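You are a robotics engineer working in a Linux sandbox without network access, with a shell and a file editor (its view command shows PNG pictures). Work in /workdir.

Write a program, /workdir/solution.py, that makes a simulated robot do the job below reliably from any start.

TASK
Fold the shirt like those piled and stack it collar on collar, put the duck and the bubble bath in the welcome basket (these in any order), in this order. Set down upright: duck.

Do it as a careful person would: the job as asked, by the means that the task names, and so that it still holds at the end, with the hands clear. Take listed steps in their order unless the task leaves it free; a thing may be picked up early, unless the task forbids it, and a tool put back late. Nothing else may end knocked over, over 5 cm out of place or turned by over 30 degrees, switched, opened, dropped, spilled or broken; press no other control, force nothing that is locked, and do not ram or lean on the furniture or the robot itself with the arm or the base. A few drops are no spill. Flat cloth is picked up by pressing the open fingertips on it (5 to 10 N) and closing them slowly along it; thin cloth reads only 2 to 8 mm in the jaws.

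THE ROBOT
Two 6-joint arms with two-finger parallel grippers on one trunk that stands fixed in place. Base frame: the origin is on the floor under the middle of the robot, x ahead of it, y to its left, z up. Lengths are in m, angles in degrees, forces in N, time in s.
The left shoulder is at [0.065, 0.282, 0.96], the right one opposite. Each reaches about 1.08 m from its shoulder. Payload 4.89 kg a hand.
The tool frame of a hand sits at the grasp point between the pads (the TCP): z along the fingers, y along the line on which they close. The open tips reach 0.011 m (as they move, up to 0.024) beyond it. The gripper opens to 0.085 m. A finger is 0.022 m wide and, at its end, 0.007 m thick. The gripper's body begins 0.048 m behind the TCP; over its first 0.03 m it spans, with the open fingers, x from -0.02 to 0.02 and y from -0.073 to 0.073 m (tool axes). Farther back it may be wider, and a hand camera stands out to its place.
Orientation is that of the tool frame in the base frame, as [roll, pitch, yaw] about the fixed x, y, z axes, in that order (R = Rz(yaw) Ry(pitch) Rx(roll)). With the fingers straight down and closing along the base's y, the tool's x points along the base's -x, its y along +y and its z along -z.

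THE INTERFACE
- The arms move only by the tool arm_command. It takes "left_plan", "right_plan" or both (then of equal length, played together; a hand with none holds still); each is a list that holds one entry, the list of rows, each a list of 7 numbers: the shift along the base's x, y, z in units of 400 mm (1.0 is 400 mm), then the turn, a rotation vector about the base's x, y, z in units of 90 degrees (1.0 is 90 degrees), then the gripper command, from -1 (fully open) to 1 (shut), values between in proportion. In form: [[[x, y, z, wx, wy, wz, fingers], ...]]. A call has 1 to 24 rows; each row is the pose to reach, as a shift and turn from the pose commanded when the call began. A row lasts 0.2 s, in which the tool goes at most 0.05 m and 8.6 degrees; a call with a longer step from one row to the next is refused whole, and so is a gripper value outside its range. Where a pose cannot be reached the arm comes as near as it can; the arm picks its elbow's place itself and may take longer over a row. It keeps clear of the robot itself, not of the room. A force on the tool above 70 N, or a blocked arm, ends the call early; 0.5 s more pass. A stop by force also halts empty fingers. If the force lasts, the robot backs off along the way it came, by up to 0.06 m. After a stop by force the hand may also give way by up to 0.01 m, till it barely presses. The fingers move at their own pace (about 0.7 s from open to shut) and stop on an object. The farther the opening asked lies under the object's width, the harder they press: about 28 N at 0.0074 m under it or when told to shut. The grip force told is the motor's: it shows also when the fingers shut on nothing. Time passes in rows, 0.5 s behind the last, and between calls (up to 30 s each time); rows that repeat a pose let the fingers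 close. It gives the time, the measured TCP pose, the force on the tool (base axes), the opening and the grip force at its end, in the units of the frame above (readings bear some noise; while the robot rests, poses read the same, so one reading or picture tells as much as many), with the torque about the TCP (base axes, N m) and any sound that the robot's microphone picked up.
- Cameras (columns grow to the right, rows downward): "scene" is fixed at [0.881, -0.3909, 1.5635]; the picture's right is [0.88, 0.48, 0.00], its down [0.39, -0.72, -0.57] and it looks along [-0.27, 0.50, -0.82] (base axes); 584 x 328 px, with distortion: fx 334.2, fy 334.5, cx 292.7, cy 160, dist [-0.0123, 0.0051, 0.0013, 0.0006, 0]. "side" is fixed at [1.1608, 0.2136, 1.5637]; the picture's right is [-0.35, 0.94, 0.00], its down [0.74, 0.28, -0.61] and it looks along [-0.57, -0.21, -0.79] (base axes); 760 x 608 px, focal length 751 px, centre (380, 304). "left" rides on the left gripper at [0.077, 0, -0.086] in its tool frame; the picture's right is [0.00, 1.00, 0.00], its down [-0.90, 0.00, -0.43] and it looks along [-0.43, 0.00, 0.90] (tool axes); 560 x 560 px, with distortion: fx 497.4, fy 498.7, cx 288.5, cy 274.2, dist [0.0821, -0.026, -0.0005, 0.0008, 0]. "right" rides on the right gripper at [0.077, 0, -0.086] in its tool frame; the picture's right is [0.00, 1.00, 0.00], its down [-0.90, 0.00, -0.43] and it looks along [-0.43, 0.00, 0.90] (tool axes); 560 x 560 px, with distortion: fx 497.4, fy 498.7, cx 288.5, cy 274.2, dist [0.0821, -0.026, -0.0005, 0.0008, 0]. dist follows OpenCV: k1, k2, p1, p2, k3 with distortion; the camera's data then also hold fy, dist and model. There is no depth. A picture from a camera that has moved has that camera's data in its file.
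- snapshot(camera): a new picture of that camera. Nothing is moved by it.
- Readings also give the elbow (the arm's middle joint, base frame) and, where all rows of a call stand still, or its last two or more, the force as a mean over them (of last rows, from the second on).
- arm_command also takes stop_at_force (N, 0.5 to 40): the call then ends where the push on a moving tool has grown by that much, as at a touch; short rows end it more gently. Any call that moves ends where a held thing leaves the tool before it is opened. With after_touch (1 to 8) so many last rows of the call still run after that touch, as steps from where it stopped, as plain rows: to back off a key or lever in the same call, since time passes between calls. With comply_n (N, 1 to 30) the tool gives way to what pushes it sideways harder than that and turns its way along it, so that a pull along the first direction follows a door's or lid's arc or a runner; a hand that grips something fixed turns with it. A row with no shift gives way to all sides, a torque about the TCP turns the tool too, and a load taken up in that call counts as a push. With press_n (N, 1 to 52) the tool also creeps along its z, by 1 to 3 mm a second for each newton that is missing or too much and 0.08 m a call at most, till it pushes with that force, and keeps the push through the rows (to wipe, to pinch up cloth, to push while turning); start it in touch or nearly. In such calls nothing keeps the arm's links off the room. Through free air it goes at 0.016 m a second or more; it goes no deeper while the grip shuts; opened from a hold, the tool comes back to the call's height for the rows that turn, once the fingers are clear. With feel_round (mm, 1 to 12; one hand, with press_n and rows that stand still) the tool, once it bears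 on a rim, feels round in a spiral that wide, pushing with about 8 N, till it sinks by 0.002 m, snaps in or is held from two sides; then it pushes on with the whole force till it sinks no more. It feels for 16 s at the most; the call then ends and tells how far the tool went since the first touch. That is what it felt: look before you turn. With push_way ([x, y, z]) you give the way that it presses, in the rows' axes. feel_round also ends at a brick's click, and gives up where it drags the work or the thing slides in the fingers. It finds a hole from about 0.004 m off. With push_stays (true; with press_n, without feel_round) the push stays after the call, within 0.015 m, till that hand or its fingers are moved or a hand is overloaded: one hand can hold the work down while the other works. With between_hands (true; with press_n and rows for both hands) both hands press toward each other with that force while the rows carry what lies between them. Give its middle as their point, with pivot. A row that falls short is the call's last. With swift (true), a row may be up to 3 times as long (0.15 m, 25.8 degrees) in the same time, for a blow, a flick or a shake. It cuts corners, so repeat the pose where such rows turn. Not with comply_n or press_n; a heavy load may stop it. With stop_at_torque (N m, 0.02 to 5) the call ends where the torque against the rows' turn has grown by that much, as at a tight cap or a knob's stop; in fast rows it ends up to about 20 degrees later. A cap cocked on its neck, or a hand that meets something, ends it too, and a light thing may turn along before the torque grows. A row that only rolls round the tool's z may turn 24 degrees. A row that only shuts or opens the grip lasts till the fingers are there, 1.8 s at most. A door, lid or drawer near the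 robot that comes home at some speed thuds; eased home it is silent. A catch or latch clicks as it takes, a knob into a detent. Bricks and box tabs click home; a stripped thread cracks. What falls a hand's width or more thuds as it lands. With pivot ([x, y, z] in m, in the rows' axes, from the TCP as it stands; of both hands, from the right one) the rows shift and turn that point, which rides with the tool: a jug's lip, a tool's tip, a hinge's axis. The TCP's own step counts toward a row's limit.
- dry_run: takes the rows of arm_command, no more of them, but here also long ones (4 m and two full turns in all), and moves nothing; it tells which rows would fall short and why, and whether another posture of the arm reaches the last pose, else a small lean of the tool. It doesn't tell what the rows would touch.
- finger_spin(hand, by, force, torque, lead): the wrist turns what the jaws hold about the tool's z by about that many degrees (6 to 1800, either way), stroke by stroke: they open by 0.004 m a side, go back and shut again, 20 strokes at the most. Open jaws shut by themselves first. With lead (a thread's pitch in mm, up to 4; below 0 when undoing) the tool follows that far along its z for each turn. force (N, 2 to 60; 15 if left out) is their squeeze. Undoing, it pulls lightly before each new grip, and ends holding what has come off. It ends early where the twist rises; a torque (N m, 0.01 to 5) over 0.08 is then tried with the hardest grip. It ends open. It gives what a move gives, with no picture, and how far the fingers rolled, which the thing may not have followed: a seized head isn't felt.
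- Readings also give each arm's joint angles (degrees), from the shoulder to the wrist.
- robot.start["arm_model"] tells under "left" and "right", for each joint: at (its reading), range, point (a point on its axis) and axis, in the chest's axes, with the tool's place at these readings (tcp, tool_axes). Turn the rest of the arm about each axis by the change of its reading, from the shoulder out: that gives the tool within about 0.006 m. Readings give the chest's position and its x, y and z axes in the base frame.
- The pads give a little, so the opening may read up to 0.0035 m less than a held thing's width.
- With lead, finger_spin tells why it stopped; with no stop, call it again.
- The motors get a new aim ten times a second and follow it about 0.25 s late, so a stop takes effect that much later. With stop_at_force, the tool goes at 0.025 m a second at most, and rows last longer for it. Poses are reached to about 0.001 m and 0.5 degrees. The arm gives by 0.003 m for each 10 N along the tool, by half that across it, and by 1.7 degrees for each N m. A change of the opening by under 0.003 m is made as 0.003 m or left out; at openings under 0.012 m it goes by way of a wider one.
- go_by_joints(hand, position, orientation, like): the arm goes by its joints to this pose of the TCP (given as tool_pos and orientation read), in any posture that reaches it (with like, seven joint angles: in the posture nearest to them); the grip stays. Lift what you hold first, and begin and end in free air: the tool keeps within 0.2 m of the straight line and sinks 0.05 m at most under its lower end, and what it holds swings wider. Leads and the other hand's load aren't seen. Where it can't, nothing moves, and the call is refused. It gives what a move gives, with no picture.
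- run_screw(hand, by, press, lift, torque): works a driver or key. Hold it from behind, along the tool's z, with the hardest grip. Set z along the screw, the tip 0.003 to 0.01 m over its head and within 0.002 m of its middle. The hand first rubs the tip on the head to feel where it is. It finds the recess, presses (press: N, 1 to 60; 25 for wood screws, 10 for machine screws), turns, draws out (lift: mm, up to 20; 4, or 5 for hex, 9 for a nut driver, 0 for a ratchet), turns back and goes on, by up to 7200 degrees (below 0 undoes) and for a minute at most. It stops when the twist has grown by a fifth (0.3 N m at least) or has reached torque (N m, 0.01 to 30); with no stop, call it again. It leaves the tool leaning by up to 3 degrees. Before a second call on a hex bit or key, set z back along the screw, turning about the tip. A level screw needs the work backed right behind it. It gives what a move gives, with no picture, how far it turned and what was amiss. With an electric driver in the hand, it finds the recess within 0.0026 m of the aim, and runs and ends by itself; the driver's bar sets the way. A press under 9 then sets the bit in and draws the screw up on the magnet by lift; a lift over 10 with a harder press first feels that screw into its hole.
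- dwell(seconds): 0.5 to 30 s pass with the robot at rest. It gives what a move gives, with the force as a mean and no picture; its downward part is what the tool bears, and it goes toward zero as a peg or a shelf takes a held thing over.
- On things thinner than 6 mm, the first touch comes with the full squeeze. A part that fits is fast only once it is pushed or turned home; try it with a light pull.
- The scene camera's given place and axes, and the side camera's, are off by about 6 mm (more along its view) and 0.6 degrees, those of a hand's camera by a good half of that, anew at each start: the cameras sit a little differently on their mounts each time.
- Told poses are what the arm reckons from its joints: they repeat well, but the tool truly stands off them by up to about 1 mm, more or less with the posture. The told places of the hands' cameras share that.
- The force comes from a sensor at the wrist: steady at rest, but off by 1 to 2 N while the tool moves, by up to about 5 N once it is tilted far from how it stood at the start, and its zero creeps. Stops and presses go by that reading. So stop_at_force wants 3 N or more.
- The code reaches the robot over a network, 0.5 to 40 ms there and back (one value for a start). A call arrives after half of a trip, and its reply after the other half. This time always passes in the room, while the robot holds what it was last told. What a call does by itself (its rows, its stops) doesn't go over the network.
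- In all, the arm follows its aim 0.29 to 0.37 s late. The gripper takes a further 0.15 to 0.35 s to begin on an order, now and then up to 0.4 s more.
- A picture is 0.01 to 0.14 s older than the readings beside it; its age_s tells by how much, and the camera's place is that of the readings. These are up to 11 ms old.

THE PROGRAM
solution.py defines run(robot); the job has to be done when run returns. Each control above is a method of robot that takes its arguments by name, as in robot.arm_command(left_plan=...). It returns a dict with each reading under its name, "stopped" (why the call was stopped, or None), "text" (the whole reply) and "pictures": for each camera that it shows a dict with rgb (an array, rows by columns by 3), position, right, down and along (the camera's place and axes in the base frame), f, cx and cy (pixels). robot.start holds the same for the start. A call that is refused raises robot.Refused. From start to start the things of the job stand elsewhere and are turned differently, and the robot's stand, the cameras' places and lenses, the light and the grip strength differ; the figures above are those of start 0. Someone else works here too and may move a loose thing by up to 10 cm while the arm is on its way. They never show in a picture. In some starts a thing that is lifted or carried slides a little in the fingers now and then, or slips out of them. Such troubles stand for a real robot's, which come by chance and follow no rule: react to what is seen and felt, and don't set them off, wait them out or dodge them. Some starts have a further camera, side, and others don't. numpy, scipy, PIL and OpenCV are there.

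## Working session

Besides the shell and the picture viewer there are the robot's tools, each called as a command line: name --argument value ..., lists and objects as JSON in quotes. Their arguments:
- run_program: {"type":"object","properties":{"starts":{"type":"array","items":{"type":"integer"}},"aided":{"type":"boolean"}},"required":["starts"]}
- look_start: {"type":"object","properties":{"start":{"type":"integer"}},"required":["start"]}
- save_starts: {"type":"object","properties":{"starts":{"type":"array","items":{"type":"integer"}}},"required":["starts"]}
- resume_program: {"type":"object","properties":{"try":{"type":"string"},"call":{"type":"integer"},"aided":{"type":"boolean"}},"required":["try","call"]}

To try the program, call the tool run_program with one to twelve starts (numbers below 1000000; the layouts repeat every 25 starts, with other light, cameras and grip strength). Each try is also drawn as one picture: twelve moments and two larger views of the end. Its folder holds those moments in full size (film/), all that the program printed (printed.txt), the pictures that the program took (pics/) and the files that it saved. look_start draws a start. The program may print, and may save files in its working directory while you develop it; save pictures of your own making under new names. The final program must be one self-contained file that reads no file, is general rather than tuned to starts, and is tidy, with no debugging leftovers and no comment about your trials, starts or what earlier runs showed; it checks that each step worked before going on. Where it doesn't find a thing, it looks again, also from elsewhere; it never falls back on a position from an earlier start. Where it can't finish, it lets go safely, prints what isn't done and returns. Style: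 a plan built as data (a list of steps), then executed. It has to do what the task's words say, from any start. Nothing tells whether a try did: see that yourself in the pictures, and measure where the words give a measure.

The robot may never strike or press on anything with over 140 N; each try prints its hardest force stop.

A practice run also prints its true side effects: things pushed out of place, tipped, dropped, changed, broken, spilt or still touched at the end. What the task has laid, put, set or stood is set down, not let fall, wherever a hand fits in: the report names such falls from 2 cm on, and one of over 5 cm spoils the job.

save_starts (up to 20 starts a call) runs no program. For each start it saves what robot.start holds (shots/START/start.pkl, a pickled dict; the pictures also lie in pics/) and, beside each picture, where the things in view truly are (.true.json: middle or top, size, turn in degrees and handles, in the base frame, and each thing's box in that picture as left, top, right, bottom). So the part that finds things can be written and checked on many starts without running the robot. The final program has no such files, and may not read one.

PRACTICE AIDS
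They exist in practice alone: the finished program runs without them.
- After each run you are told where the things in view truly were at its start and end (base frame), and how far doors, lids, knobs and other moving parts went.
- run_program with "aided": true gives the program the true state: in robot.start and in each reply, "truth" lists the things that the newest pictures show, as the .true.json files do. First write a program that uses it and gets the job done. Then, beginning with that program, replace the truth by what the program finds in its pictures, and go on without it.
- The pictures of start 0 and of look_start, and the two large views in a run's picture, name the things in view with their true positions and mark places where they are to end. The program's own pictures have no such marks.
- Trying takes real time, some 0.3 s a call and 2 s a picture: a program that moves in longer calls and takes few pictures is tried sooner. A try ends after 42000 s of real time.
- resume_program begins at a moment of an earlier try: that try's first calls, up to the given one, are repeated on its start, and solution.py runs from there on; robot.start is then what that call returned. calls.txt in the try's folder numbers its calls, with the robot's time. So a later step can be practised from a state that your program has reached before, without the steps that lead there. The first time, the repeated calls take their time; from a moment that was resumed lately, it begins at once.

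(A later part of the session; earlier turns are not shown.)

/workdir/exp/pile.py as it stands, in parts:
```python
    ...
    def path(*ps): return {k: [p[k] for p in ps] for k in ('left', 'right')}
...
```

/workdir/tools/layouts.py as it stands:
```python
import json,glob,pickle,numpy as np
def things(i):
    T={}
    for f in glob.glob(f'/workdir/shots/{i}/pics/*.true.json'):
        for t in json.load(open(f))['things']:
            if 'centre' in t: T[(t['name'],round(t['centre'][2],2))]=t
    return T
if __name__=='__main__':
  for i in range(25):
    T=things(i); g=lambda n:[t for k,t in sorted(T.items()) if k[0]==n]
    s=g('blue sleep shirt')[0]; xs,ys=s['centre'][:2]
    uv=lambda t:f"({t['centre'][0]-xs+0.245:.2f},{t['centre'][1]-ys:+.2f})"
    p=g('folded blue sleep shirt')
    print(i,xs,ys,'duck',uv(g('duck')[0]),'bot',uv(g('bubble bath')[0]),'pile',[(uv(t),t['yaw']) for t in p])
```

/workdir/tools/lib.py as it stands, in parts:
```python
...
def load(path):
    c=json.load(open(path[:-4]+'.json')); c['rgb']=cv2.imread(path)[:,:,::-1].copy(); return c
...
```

View /workdir/v/a.png

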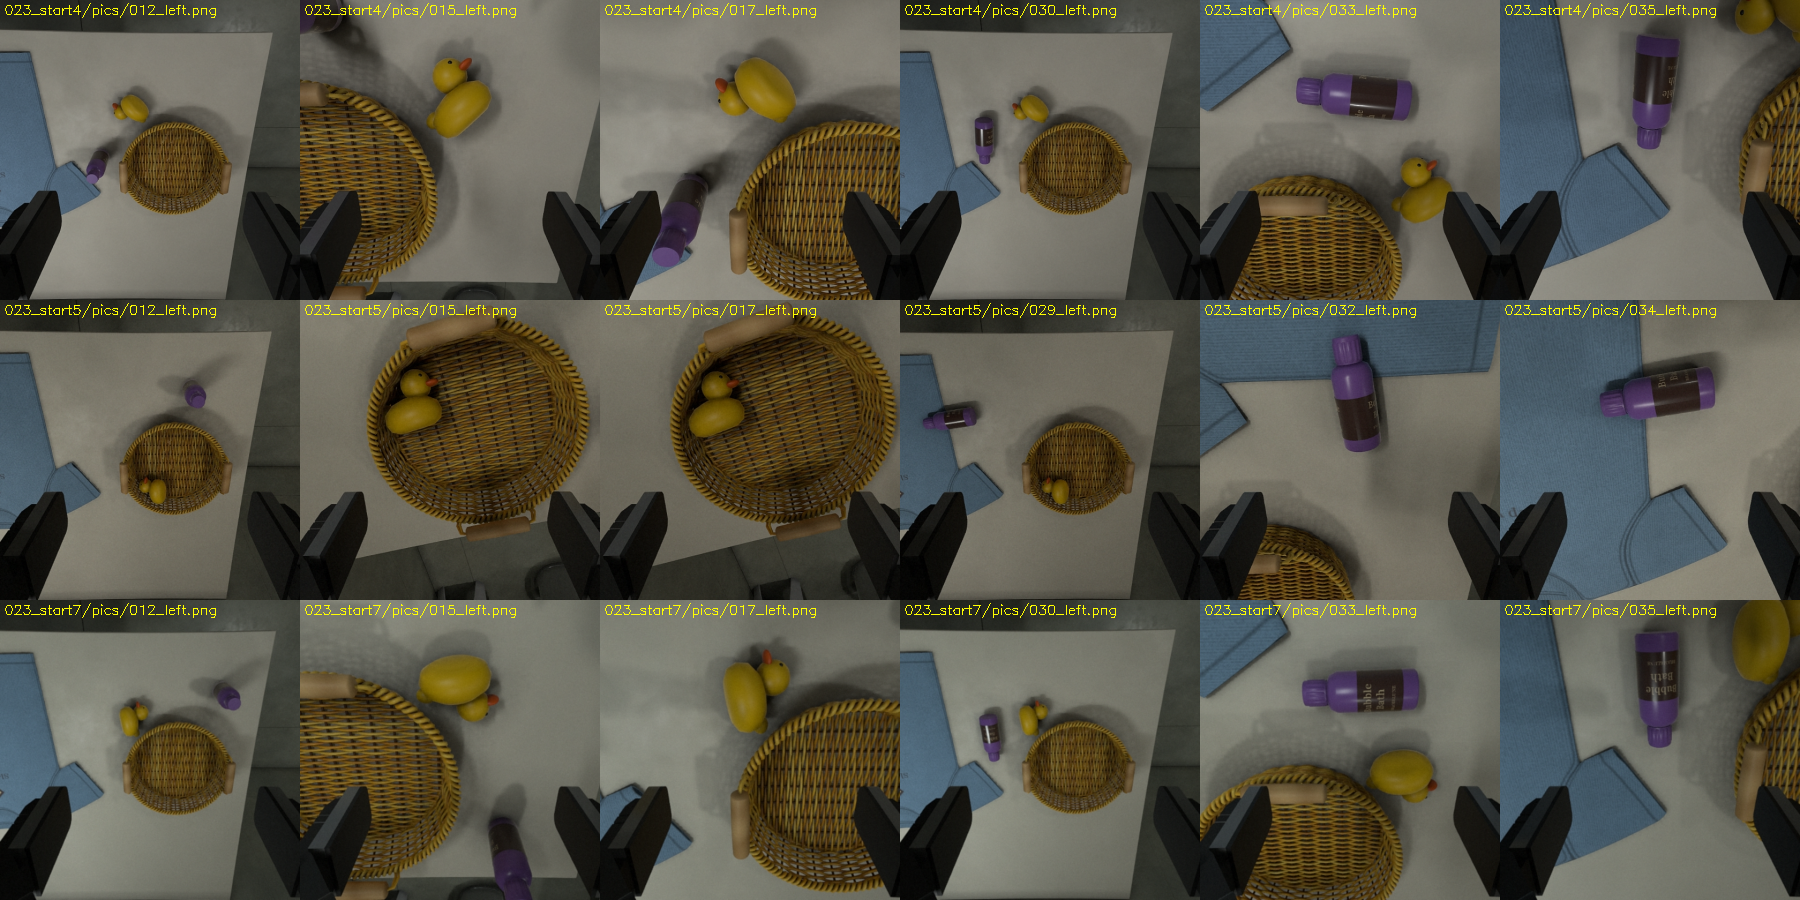

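```bash
mkdir -p /workdir/src && cd /workdir && cat > src/1_base.py <<'E'
"""Fold the shirt onto its pile, then put the duck and the bubble bath in the basket.

Both hands lay the sides of the shirt under its body. The left arm does not reach the pile, so the
pile is slid to where both arms reach, the shirt is folded in half onto it, and the stack is slid
back to its place. Lengths are in m, angles in degrees; heights are counted from the table top.
"""
from collections import namedtuple

import cv2
import numpy as np
from scipy.spatial.transform import Rotation

TABLE = 0.74
UP = np.array([0., 0., 1.])
HANDS = ('left', 'right')
OPEN = 0.085
CAMERA = np.array([0.077, 0., -0.086])  # in the tool frame

PILE_HEIGHT, PILE_LENGTH, PILE_WIDTH = 0.04, 0.199, 0.18
BASKET_FLOOR, BASKET_RIM, BASKET_HANDLES, BASKET_RADIUS = 0.007, 0.066, 0.082, 0.1


class Failed(Exception):
    """A step did not work."""


# ---------------------------------------------------------------- geometry

Pose = namedtuple('Pose', 'position rotation opening', defaults=(None, None))  # None: as it is


def unit(heading):
    return np.array([np.cos(np.radians(heading)), np.sin(np.radians(heading)), 0.])


def heading_of(vector):
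    return np.degrees(np.arctan2(vector[1], vector[0]))


def fingers_down(yaw=0.):
    """The hand points down, its camera looks toward the heading yaw, and it closes across that."""
    return Rotation.from_euler('xyz', [180, 0, 180 + yaw], degrees=True)


def lean(angle, heading):
    """The turn that swings downward fingertips toward a heading."""
    return Rotation.from_rotvec(np.radians(angle) * unit(heading - 90))


def camera_at(eye, rotation):
    return Pose(eye - rotation.apply(CAMERA), rotation, OPEN)


class Frame(namedtuple('Frame', 'x y yaw')):
    """A place and a heading on the table."""

    def point(self, along=0., left=0., up=0.):
        return np.array([self.x, self.y, TABLE + up]) + along * unit(self.yaw) + left * unit(self.yaw + 90)

    def moved(self, along=0., left=0., turn=0.):
        return Frame(*self.point(along, left)[:2], self.yaw + turn)

    def distance(self, other):
        return np.hypot(self.x - other.x, self.y - other.y)


# ---------------------------------------------------------------- moving

class Arms:
    """Turns paths of poses into the rows of arm_command."""

    def __init__(self, robot):
        self.robot, self.reading = robot, robot.start
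        self.aim = {hand: self.measured(hand, OPEN) for hand in HANDS}

    def measured(self, hand, opening):
        rotation = Rotation.from_euler('xyz', self.reading[hand + '_orientation'], degrees=True)
        return Pose(np.array(self.reading[hand + '_tool_pos']), rotation, opening)

    def width(self, hand):
        return self.reading[hand + '_width']

    def squeezes(self, hand):
        return self.reading[hand + '_gripper_force'] > 4

    def picture(self, hand):
        return self.robot.snapshot(camera=hand)['pictures'][hand]

    def move(self, *waypoints, stride=0.045, swing=8., slack=0.02, **options):
        """Pass through waypoints, each {hand: Pose}. Tells whether a touch that was asked for ended it."""
        rows = self.rows_through(waypoints, stride, swing)
        for first in range(0, len(rows), 24):
            if self.play(rows[first:first + 24], slack, options):
                return True
        return False

    def rows_through(self, waypoints, stride, swing):
        rows, here = [], self.aim
        for waypoint in waypoints:
            there = {hand: Pose(*(old if new is None else new for old, new in zip(here[hand], pose)))
                     for hand, pose in waypoint.items()}
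            shift = {hand: there[hand].position - here[hand].position for hand in there}
            turn = {hand: (there[hand].rotation * here[hand].rotation.inv()).as_rotvec() for hand in there}
            count = max(max(np.linalg.norm(shift[hand]) / stride, np.degrees(np.linalg.norm(turn[hand])) / swing)
                        for hand in there)
            for part in np.linspace(0, 1, int(count) + 2)[1:]:
                rows.append({hand: Pose(here[hand].position + part * shift[hand],
                                        Rotation.from_rotvec(part * turn[hand]) * here[hand].rotation,
                                        (1 - part) * here[hand].opening + part * there[hand].opening)
                             for hand in there})
            here = there
        return rows

    def play(self, rows, slack, options):
        plans = {hand + '_plan': [[self.encode(hand, row[hand]) for row in rows]] for hand in rows[0]}
        self.reading = self.robot.arm_command(**plans, **options)
        stopped, worst = self.reading['stopped'], 0.
        for hand, pose in rows[-1].items():
            actual = self.measured(hand, pose.opening)
            miss = np.linalg.norm(actual.position - pose.position)
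            self.aim[hand] = actual if stopped or 'press_n' in options or miss > 0.006 else pose
            worst = max(worst, miss)
        if stopped and 'as was asked' not in stopped:
            raise Failed(stopped)
        if not stopped and worst > slack:
            raise Failed(f'a hand fell {worst:.3f} m short of its goal')
        return bool(stopped)

    def encode(self, hand, pose):
        shift = (pose.position - self.aim[hand].position) / 0.4
        turn = (pose.rotation * self.aim[hand].rotation.inv()).as_rotvec() / (np.pi / 2)
        return [*map(float, shift), *map(float, turn), float(np.clip(1 - 2 * pose.opening / OPEN, -1, 1))]

    def grip(self, opening, *hands):
        self.move({hand: Pose(None, None, opening) for hand in hands})

    def rise(self, height, *hands):
        self.move({hand: Pose(self.aim[hand].position + height * UP) for hand in hands})

    def touch(self, hand, lowest, force=4):
        """Go gently toward a point; tells whether something was felt on the way."""
        return self.move({hand: Pose(lowest)}, stride=0.005, stop_at_force=force)

    def pinch(self, spots, span):
        """Gather cloth between the fingers at spots, {hand: Pose on the cloth}."""
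        for _ in range(3):
            self.move({hand: Pose(spot.position + 0.04 * UP, spot.rotation, span) for hand, spot in spots.items()})
            for hand, spot in spots.items():
                self.touch(hand, spot.position)
            self.move(*({hand: Pose(None, None, opening) for hand in spots} for opening in (span, span, span / 2, 0.)),
                      press_n=7, push_way=[0, 0, -1])
            if all(self.width(hand) > 0.0015 for hand in spots):
                return
            self.grip(span, *spots)
        raise Failed('the fingers did not catch the cloth')

E
cat > src/2_see.py <<'E'

# ---------------------------------------------------------------- seeing

def project(picture, points):
    """The pixels at which points of the base frame show."""
    local = (points - picture['position']) @ np.array([picture['right'], picture['down'], picture['along']]).T
    x, y = (local[..., axis] / np.maximum(local[..., 2], 1e-3) for axis in (0, 1))
    k1, k2, p1, p2 = picture.get('dist', [0] * 5)[:4]
    r2 = np.minimum(x * x + y * y, 1.5)
    radial = 1 + k1 * r2 + k2 * r2 * r2
    u = x * radial + 2 * p2 * x * x + 2 * p1 * x * y + p2 * r2
    v = y * radial + 2 * p1 * y * y + 2 * p2 * x * y + p1 * r2
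    return np.dstack([picture['f'] * u + picture['cx'], picture.get('fy', picture['f']) * v + picture['cy']])


def log_colours(picture):
    """Log red/green, log blue/green and log green of each pixel, with the colour cast taken out."""
    logs = np.log(cv2.GaussianBlur(np.asarray(picture['rgb'], np.float32), (0, 0), 0.8) + 4)
    colours = np.dstack([logs[..., 0] - logs[..., 1], logs[..., 2] - logs[..., 1], logs[..., 1]])
    pale = colours[(np.abs(colours[..., 0] - colours[..., 1]) < 0.3) & (np.abs(colours[..., :2]).max(-1) < 0.25)]
    return colours - np.median(pale[pale[:, 2] >= np.percentile(pale[:, 2], 70)], axis=0)


class TopView:
    """A picture redrawn as a map of a level plane: rows run along a frame, columns to its left."""

    def __init__(self, picture, frame, reach, height, cell=0.001):
        self.frame, self.cell = frame, cell
        self.steps = cell * np.arange(-round(reach / cell), round(reach / cell) + 1)
        pixels = project(picture, frame.point(self.steps[:, None, None], self.steps[None, :, None], height))
        pixels = pixels.astype(np.float32)
        self.seen = ((pixels > 1) & (pixels < np.array(np.shape(picture['rgb'])[1::-1]) - 2)).all(-1)
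        colours = cv2.remap(log_colours(picture), pixels, None, cv2.INTER_LINEAR)
        self.red, self.blue, self.light = np.moveaxis(colours, -1, 0)

    def disc(self, diameter):
        return cv2.getStructuringElement(cv2.MORPH_ELLIPSE, (int(diameter / self.cell) | 1,) * 2)

    def cleaned(self, mask, gap, speck):
        """The mask with gaps closed and specks removed, each up to that size."""
        mask = cv2.morphologyEx((mask & self.seen & (self.light > -2.2)).astype(np.uint8),
                                cv2.MORPH_CLOSE, self.disc(gap))
        return cv2.morphologyEx(mask, cv2.MORPH_OPEN, self.disc(speck))

    def cloth(self):
        return self.cleaned((self.blue - self.red > 0.27) & (self.red < -0.05), 0.003, 0.005)

    def purple(self):
        return self.cleaned((self.red > 0.08) & (self.blue > 0.28), 0.005, 0.005)

    def yellow(self):
        return self.cleaned((self.blue + 2 * self.red < -0.7) & (self.red < 0.33) & (self.red > 0), 0.001, 0.009)

    def orange(self):
        return self.cleaned((self.red > 0.6) & (self.blue < 0), 0.001, 0.003)

    def wicker(self):
        return self.cleaned((self.red - self.blue > 0.45) & (self.red > 0.1), 0.009, 0.005)

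    def outline(self, mask, least_area):
        """The rim of the largest patch as (along, left) points; None if that is too small or cut off."""
        rims = cv2.findContours(mask, cv2.RETR_EXTERNAL, cv2.CHAIN_APPROX_NONE)[0]
        rim = max(rims, key=cv2.contourArea, default=None)
        if rim is None or cv2.contourArea(rim) * self.cell ** 2 < least_area:
            return None
        return self.steps[rim[:, 0, ::-1]]

    def shows_all(self, outline):
        cells = np.round((outline - self.steps[0]) / self.cell).astype(int)
        inner = cv2.erode(self.seen.astype(np.uint8), np.ones((5, 5)), borderValue=0)
        return inner[cells[:, 0], cells[:, 1]].mean() > 0.98


Rectangle = namedtuple('Rectangle', 'centre length width')


def fit_rectangle(frame, outline):
    """The box round an outline whose sides follow it most closely."""
    def box(turn):
        turned = outline @ np.array([unit(turn)[:2], unit(turn + 90)[:2]]).T
        low, high = turned.min(0), turned.max(0)
        misfit = np.minimum(np.minimum(turned - low, high - turned).min(1), 0.02).mean()
        return misfit, Rectangle(frame.moved(turn=turn).moved(*(low + high) / 2), *(high - low))
    return min(map(box, np.arange(-44, 45, 0.5)))[1]


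def see_shirt(picture, near):
    """The open shirt as a frame at the middle of its hem, heading for the collar."""
    view = TopView(picture, near, 0.5, 0.002, cell=0.002)
    outline = view.outline(cv2.morphologyEx(view.cloth(), cv2.MORPH_OPEN, np.ones((9, 9))), 0.07)
    if outline is None:
        return None
    body = fit_rectangle(near, outline[outline[:, 0] < outline[:, 0].min() + 0.18])
    return body.centre.moved(-body.length / 2) if 0.22 < body.width < 0.36 else None


def see_table_edge(picture, hem):
    """The x of the table's front edge: where the floor gives way to the bright top."""
    view = TopView(picture, Frame(hem.x, hem.y, 0.), 0.15, 0., cell=0.002)
    rows = view.seen[:, 25:-25].all(1) & (view.steps < -0.012)
    if rows.sum() < 10:
        return None
    profile = np.median(view.light[rows, 25:-25], axis=1)
    rise = profile[4:] - profile[:-4]
    return hem.x + view.steps[rows][2 + rise.argmax()] if rise.max() > 0.15 else None


def see_folded(picture, near, reach, height):
    """The rectangle of folded cloth that lies wholly in view."""
    view = TopView(picture, near, reach, height)
    cloth = view.cloth()
    patches = cv2.connectedComponents(cloth)[1]
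    middle = patches[np.ix_(*[np.abs(view.steps) < 0.06] * 2)]
    if not middle.any():
        return None
    outline = view.outline((patches == np.bincount(middle[middle > 0]).argmax()).astype(np.uint8), 0.02)
    return fit_rectangle(near, outline) if outline is not None and view.shows_all(outline) else None


def see_basket(picture, near):
    """The middle of the basket: wicker lies just inside its rim and none just outside."""
    view = TopView(picture, near, 0.36, BASKET_RIM, cell=0.002)
    offsets = view.steps[np.abs(view.steps) < BASKET_RADIUS + 0.02]
    beyond = np.hypot(*np.meshgrid(offsets, offsets)) - BASKET_RADIUS
    ring = (-np.sign(beyond) * (np.abs(beyond) < 0.016)).astype(np.float32)
    score = cv2.filter2D(view.wicker().astype(np.float32), -1, ring / (ring > 0).sum())
    if score.max() < 0.5:
        return None
    return near.moved(*view.steps[list(np.unravel_index(score.argmax(), score.shape))])


def ellipsoid(centre, radii):
    latitudes = np.radians(np.arange(-90, 91, 22.5))
    return np.array([np.cos(a) * unit(b) + np.sin(a) * UP for a in latitudes for b in range(0, 360, 20)]) * radii + centre


def drum(radius, low, high):
    return np.array([radius * unit(angle) + z * UP for z in (low, high) for angle in range(0, 360, 20)])


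# A way in which a thing can rest: its roll about its own x, the height of its origin, and how it is
# gripped there (the hand's yaw from the thing's, the height of the grasp, the width in the jaws).
Rest = namedtuple('Rest', 'roll height grip_yaw grip_height grip_width')
# parts: convex point sets, each with the index of its colour (None: not looked for).
Thing = namedtuple('Thing', 'name colours parts rests height radius round')
Sighting = namedtuple('Sighting', 'frame rest floor')

DUCK = Thing(
    'duck', (TopView.yellow, TopView.orange),
    [(0, ellipsoid([0, 0, 0], [0.027, 0.022, 0.016])), (0, ellipsoid([0.011, 0, 0.024], [0.0135] * 3)),
     (0, ellipsoid([-0.025, 0, 0.009], [0.006] * 3)), (1, ellipsoid([0.026, 0, 0.022], [0.006, 0.006, 0.004]))],
    [Rest(0, 0.016, 0, 0.031, 0.045), Rest(110, 0.021, 90, 0.03, 0.055), Rest(-110, 0.021, 90, 0.03, 0.055)],
    height=0.054, radius=0.031, round=False)
BOTTLE = Thing(
    'bubble bath', (TopView.purple,),
    [(0, drum(0.0165, -0.046, -0.034)), (None, drum(0.0168, -0.034, 0.003)), (0, drum(0.0165, 0.003, 0.021)),
     (0, drum(0.0105, 0.021, 0.046))],
    [Rest(0, 0.046, 0, 0.06, 0.034), Rest(90, 0.017, 90, 0.028, 0.034)],
    height=0.092, radius=0.017, round=True)
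TOILETRIES = (DUCK, BOTTLE)


def drawing(thing, rotation, origin, eye, cell):
    """How a thing shows in a top view through its origin: a mask for each of its colours."""
    half = round(0.07 / cell)
    canvas = np.full((2 * half + 1,) * 2, 255, np.uint8)
    parts = [(colour, origin + rotation.apply(points)) for colour, points in thing.parts]
    for colour, points in sorted(parts, key=lambda part: -np.linalg.norm(part[1].mean(0) - eye)):
        flat = eye + (points - eye) * (origin[2] - eye[2]) / (points[:, 2:] - eye[2]) - origin
        hull = cv2.convexHull(np.int32(16 * (flat[:, 1::-1] / cell + half)))
        cv2.fillConvexPoly(canvas, hull, 255 if colour is None else colour, shift=4)
    return [np.float32(canvas == colour) for colour in range(len(thing.colours))]


def see_thing(picture, thing, near, reach, basket):
    """Where and how a thing rests: the pose whose drawing best matches the colours seen."""
    view = TopView(picture, Frame(near.x, near.y, 0.), reach, 0.6 * thing.height, cell=0.002)
    outline = view.outline(thing.colours[0](view), 0.0005)
    if outline is None:
        return None
    patch = view.frame.moved(*outline.mean(0))
    floor = BASKET_FLOOR if patch.distance(basket) < BASKET_RADIUS else 0.
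    best_score, best = 0.45, None
    for rest in thing.rests:
        view = TopView(picture, patch, 0.115, floor + rest.height)
        origin = patch.point(up=floor + rest.height)
        seen = [np.float32(colour(view)) for colour in thing.colours]
        for yaw in [0] if thing.round and not rest.roll else range(0, 360, 10):
            rotation = Rotation.from_euler('xz', [rest.roll, yaw], degrees=True)
            drawn = drawing(thing, rotation, origin, np.array(picture['position']), view.cell)
            shared = sum(weight * cv2.matchTemplate(a, b, cv2.TM_CCORR) for weight, a, b in zip((1, 2), seen, drawn))
            areas = sum(weight * (a.sum() + b.sum()) for weight, a, b in zip((1, 2), seen, drawn))
            score = 2 * shared.max() / areas
            if score > best_score:
                cells = np.array(np.unravel_index(shared.argmax(), shared.shape)) - len(shared) // 2
                best_score, best = score, Sighting(patch.moved(*cells * view.cell, turn=yaw), rest, floor)
    SCORE.append(best_score)
    return best
SCORE = []
E
cat > tools/tsee.py <<'E'
import sys,glob,time; sys.path.insert(0,'/workdir/tools')
import lib
from layouts import things
exec(open('/workdir/src/1_base.py').read()+open('/workdir/src/2_see.py').read())
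def L(p):
    c=lib.load(p); c['position']=np.array(c['position']); return c
def S(s,t=None):
    if s is None: return 'NONE'
    d=(np.array(s.frame[:2])-t[:2])*1000
    return '(%+.0f %+.0f r%d y%s s%.2f)'%(*d,s.rest.roll,('%+d'%((s.frame.yaw-t[2]+180)%360-180) if len(t)>2 else ''),SCORE[-1])
if __name__=='__main__':
  for i in (0,1,2,3,4,5,6,7,8,9,13,16):
    T=things(i); g=lambda n:[t for k,t in sorted(T.items()) if k[0]==n][0]
    s=g('blue sleep shirt')['centre']; r=L(sorted(glob.glob(f'runs/022_start{i}/pics/*right.png'))[1]); f=[L(p) for p in sorted(glob.glob(f'runs/022_start{i}/pics/*left.png'))]
    h=see_shirt(r,Frame(0.85,-0.235,0)); e=h and see_table_edge(r,h); B=see_basket(f[1],Frame(s[0]-0.05,s[1]+0.36,0)); Bt=Frame(s[0]+0.005,s[1]+0.4,0)
    d=g('duck'); d=[*d['centre'][:2],d['yaw']-90]; b=g('bubble bath')['centre'][:2]; t0=time.time()
    print(i,'hem',h and np.round([1000*(h.x-s[0]+0.205),1000*(h.y-s[1]+0.0065),h.yaw],1),'edge',e and round(1000*(e-s[0]+0.245)),'bask',B and np.round([1000*(B.x-Bt.x),1000*(B.y-Bt.y)]),
      'D',*[S(see_thing(f[k],DUCK,Bt,0.35,Bt),d) for k in (1,2,3,5,11)],'B',*[S(see_thing(f[k],BOTTLE,Bt,0.35,Bt),b) for k in (6,8,11)],round(time.time()-t0,1))
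E
python3 tools/tsee.py
```

```text
0 hem [-2.2 -0.7  1.5] edge -2 bask [-13.   6.] D (-2 +4 r0 y-3 s0.74) (-4 -3 r0 y-3 s0.85) (-3 -4 r0 y-3 s0.90) (+55 +227 r0 y-43 s0.88) (+12 +204 r0 y-143 s0.86) B (-2 +7 r0 y s0.95) (-5 -1 r0 y s0.97) (+134 -29 r0 y s0.92) 2.4
1 hem [2.6 0.7 2. ] edge 1 bask [-13.  -2.] D (-2 +0 r0 y+2 s0.89) (+2 -2 r0 y+2 s0.86) (-2 -2 r0 y+2 s0.78) NONE (-2 -59 r-110 y+22 s0.89) B (-4 -2 r0 y s0.95) (+1 -4 r0 y s0.96) (+169 +20 r0 y s0.89) 2.0
2 hem [-8.3 -4.9  2. ] edge -8 bask [-17.  -0.] D (-2 -1 r0 y+1 s0.89) (-1 -1 r0 y+1 s0.88) (-1 -3 r0 y+1 s0.90) (+151 -7 r0 y+21 s0.91) (+151 -3 r0 y+21 s0.90) B (-3 +3 r0 y s0.92) (-1 -5 r0 y s0.93) (+130 +72 r0 y s0.89) 2.4
3 hem [-4.8  0.6  2.5] edge -5 bask [-9. -0.] D (+3 +4 r0 y+2 s0.84) (-1 +3 r0 y+2 s0.84) (-1 +3 r0 y+2 s0.78) (+145 +55 r0 y+22 s0.92) (+150 +58 r0 y+22 s0.86) B (+2 +2 r0 y s0.91) (-0 +2 r0 y s0.96) (+100 +112 r0 y s0.91) 2.3
4 hem [-1.2  2.   1.5] edge -1 bask [-13.  -4.] D (+1 -0 r0 y-6 s0.87) (+1 +2 r0 y-6 s0.82) (+2 +0 r0 y-6 s0.80) (+154 +77 r0 y+14 s0.92) (+152 +74 r0 y+14 s0.90) B (-2 -1 r0 y s0.90) (+1 -3 r0 y s0.92) (+0 +107 r0 y s0.89) 2.4
5 hem [ 0.4 -2.7  1.5] edge 0 bask [-15.  -2.] D (-1 +3 r0 y+0 s0.90) (-1 +1 r0 y+0 s0.87) (-1 -1 r0 y+0 s0.81) (+155 +181 r0 y-30 s0.93) (+155 +180 r0 y-30 s0.91) B (-0 -0 r0 y s0.93) (-1 -2 r0 y s0.92) (+142 -69 r0 y s0.89) 2.3
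6 hem [-6.5  0.6  2. ] edge -8 bask [-17.  -4.] D (-0 -2 r0 y-2 s0.84) (+3 -1 r0 y-2 s0.86) (+0 -2 r0 y-2 s0.78) (+149 +130 r0 y+68 s0.94) (+144 +127 r0 y+68 s0.89) B (-2 -3 r0 y s0.92) (+0 -3 r0 y s0.91) (+171 -109 r0 y s0.89) 2.4
7 hem [3.3 0.3 2. ] edge 5 bask [-17.   2.] D (-4 +6 r0 y+2 s0.87) (-6 -1 r0 y+2 s0.85) (-4 +4 r0 y+2 s0.84) (+175 +241 r0 y+92 s0.91) (+175 +248 r0 y+92 s0.90) B (-3 +1 r0 y s0.91) (-4 -6 r0 y s0.92) (+137 -117 r0 y s0.89) 2.2
8 hem [-0.8 -3.5  2. ] edge -1 bask [-13.  -4.] D (+3 -1 r0 y+4 s0.87) (+0 +3 r0 y+4 s0.80) (-1 +2 r0 y+4 s0.79) (+165 +28 r0 y-6 s0.91) (+167 +25 r0 y-6 s0.90) B (+2 +1 r0 y s0.91) (-1 -1 r0 y s0.92) (+137 +117 r0 y s0.90) 2.3
9 hem [-5.5 -0.9  2. ] edge -5 bask [-11.  -6.] D (+1 -3 r0 y+3 s0.88) (+2 -0 r0 y+3 s0.86) (+3 -0 r0 y+3 s0.87) NONE (-22 -84 r0 y+3 s0.88) B (-3 -4 r0 y s0.92) (+3 -2 r0 y s0.96) (+97 +176 r0 y s0.91) 1.9
13 hem [-4.6 -0.4  2. ] edge -7 bask [-13.  -6.] D (+0 -3 r0 y+3 s0.91) (+0 -1 r0 y+3 s0.90) (-0 -1 r0 y+3 s0.92) (+232 +16 r0 y-27 s0.90) (+234 +13 r0 y-27 s0.88) B (-2 -2 r0 y s0.93) (-0 -2 r0 y s0.95) (+165 +71 r0 y s0.89) 2.3
16 hem [ 2.8 -0.6  2. ] edge 3 bask [-11.  -2.] D (+1 +1 r0 y+3 s0.86) (-2 -0 r0 y+3 s0.85) (-1 +2 r0 y+3 s0.75) (+140 +89 r0 y+83 s0.91) (+143 +90 r0 y+83 s0.90) B (-0 +2 r0 y s0.94) (-2 -1 r0 y s0.96) (+145 -146 r0 y s0.91) 2.2
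```

```bash
cd /workdir && ls && ls src exp tools runs && cat src/1_base.py
```

```text
__pycache__
exp
pics
q
runs
shots
solution.py
src
start0
tools
v
exp:
base.py
common.py
e1.py
e10.py
e11.py
e12.py
e13.py
e14.py
e15.py
e16.py
e2.py
e3.py
e4.py
e5.py
e6.py
e7.py
e8.py
e9.py
keys.py
pile.py
see.py
slay.py

runs:
002_start1
004_start18
005_start18
005_start22
005_start8
006_start18
006_start22
006_start8
007_start18
008_start18
010_start119
010_start144
010_start169
010_start19
010_start194
010_start219
010_start244
010_start269
010_start294
010_start44
010_start69
010_start94
011_start119
011_start144
011_start169
011_start19
011_start194
011_start219
011_start244
011_start269
011_start294
011_start44
011_start69
011_start94
012_start119
012_start144
012_start169
012_start19
012_start194
012_start219
012_start244
012_start44
012_start69
012_start94
013_start194
014_start194
015_start194
016_start194
017_start194
018_start119
018_start144
018_start169
018_start19
018_start194
018_start219
018_start44
018_start69
018_start94
019_start194
020_start119
020_start144
020_start19
020_start44
020_start69
020_start94
021_start10
022_start0
022_start1
022_start13
022_start16
022_start2
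022_start3
022_start4
022_start5
022_start6
022_start7
022_start8
022_start9
023_start16
023_start4
023_start5
023_start6
023_start7
023_start8

src:
1_base.py
2_see.py

tools:
crop.py
last.py
layouts.py
lib.py
mk.sh
mont.py
q.sh
seq.py
top.py
tsee.py
"""Fold the shirt onto its pile, then put the duck and the bubble bath in the basket.

Both hands lay the sides of the shirt under its body. The left arm does not reach the pile, so the
pile is slid to where both arms reach, the shirt is folded in half onto it, and the stack is slid
back to its place. Lengths are in m, angles in degrees; heights are counted from the table top.
"""
from collections import namedtuple

import cv2
import numpy as np
from scipy.spatial.transform import Rotation

TABLE = 0.74
UP = np.array([0., 0., 1.])
HANDS = ('left', 'right')
OPEN = 0.085
CAMERA = np.array([0.077, 0., -0.086])  # in the tool frame

PILE_HEIGHT, PILE_LENGTH, PILE_WIDTH = 0.04, 0.199, 0.18
BASKET_FLOOR, BASKET_RIM, BASKET_HANDLES, BASKET_RADIUS = 0.007, 0.066, 0.082, 0.1


class Failed(Exception):
    """A step did not work."""


# ---------------------------------------------------------------- geometry

Pose = namedtuple('Pose', 'position rotation opening', defaults=(None, None))  # None: as it is


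def unit(heading):
    return np.array([np.cos(np.radians(heading)), np.sin(np.radians(heading)), 0.])


def heading_of(vector):
    return np.degrees(np.arctan2(vector[1], vector[0]))


def fingers_down(yaw=0.):
    """The hand points down, its camera looks toward the heading yaw, and it closes across that."""
    return Rotation.from_euler('xyz', [180, 0, 180 + yaw], degrees=True)


def lean(angle, heading):
    """The turn that swings downward fingertips toward a heading."""
    return Rotation.from_rotvec(np.radians(angle) * unit(heading - 90))


def camera_at(eye, rotation):
    return Pose(eye - rotation.apply(CAMERA), rotation, OPEN)


class Frame(namedtuple('Frame', 'x y yaw')):
    """A place and a heading on the table."""

    def point(self, along=0., left=0., up=0.):
        return np.array([self.x, self.y, TABLE + up]) + along * unit(self.yaw) + left * unit(self.yaw + 90)

    def moved(self, along=0., left=0., turn=0.):
        return Frame(*self.point(along, left)[:2], self.yaw + turn)

    def distance(self, other):
        return np.hypot(self.x - other.x, self.y - other.y)


# ---------------------------------------------------------------- moving

class Arms:
    """Turns paths of poses into the rows of arm_command."""

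    def __init__(self, robot):
        self.robot, self.reading = robot, robot.start
        self.aim = {hand: self.measured(hand, OPEN) for hand in HANDS}

    def measured(self, hand, opening):
        rotation = Rotation.from_euler('xyz', self.reading[hand + '_orientation'], degrees=True)
        return Pose(np.array(self.reading[hand + '_tool_pos']), rotation, opening)

    def width(self, hand):
        return self.reading[hand + '_width']

    def squeezes(self, hand):
        return self.reading[hand + '_gripper_force'] > 4

    def picture(self, hand):
        return self.robot.snapshot(camera=hand)['pictures'][hand]

    def move(self, *waypoints, stride=0.045, swing=8., slack=0.02, **options):
        """Pass through waypoints, each {hand: Pose}. Tells whether a touch that was asked for ended it."""
        rows = self.rows_through(waypoints, stride, swing)
        for first in range(0, len(rows), 24):
            if self.play(rows[first:first + 24], slack, options):
                return True
        return False

    def rows_through(self, waypoints, stride, swing):
        rows, here = [], self.aim
        for waypoint in waypoints:
            there = {hand: Pose(*(old if new is None else new for old, new in zip(here[hand], pose)))
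                     for hand, pose in waypoint.items()}
            shift = {hand: there[hand].position - here[hand].position for hand in there}
            turn = {hand: (there[hand].rotation * here[hand].rotation.inv()).as_rotvec() for hand in there}
            count = max(max(np.linalg.norm(shift[hand]) / stride, np.degrees(np.linalg.norm(turn[hand])) / swing)
                        for hand in there)
            for part in np.linspace(0, 1, int(count) + 2)[1:]:
                rows.append({hand: Pose(here[hand].position + part * shift[hand],
                                        Rotation.from_rotvec(part * turn[hand]) * here[hand].rotation,
                                        (1 - part) * here[hand].opening + part * there[hand].opening)
                             for hand in there})
            here = there
        return rows

    def play(self, rows, slack, options):
        plans = {hand + '_plan': [[self.encode(hand, row[hand]) for row in rows]] for hand in rows[0]}
        self.reading = self.robot.arm_command(**plans, **options)
        stopped, worst = self.reading['stopped'], 0.
        for hand, pose in rows[-1].items():
            actual = self.measured(hand, pose.opening)
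            miss = np.linalg.norm(actual.position - pose.position)
            self.aim[hand] = actual if stopped or 'press_n' in options or miss > 0.006 else pose
            worst = max(worst, miss)
        if stopped and 'as was asked' not in stopped:
            raise Failed(stopped)
        if not stopped and worst > slack:
            raise Failed(f'a hand fell {worst:.3f} m short of its goal')
        return bool(stopped)

    def encode(self, hand, pose):
        shift = (pose.position - self.aim[hand].position) / 0.4
        turn = (pose.rotation * self.aim[hand].rotation.inv()).as_rotvec() / (np.pi / 2)
        return [*map(float, shift), *map(float, turn), float(np.clip(1 - 2 * pose.opening / OPEN, -1, 1))]

    def grip(self, opening, *hands):
        self.move({hand: Pose(None, None, opening) for hand in hands})

    def rise(self, height, *hands):
        self.move({hand: Pose(self.aim[hand].position + height * UP) for hand in hands})

    def touch(self, hand, lowest, force=4):
        """Go gently toward a point; tells whether something was felt on the way."""
        return self.move({hand: Pose(lowest)}, stride=0.005, stop_at_force=force)

    def pinch(self, spots, span):
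        """Gather cloth between the fingers at spots, {hand: Pose on the cloth}."""
        for _ in range(3):
            self.move({hand: Pose(spot.position + 0.04 * UP, spot.rotation, span) for hand, spot in spots.items()})
            for hand, spot in spots.items():
                self.touch(hand, spot.position)
            self.move(*({hand: Pose(None, None, opening) for hand in spots} for opening in (span, span, span / 2, 0.)),
                      press_n=7, push_way=[0, 0, -1])
            if all(self.width(hand) > 0.0015 for hand in spots):
                return
            self.grip(span, *spots)
        raise Failed('the fingers did not catch the cloth')
```

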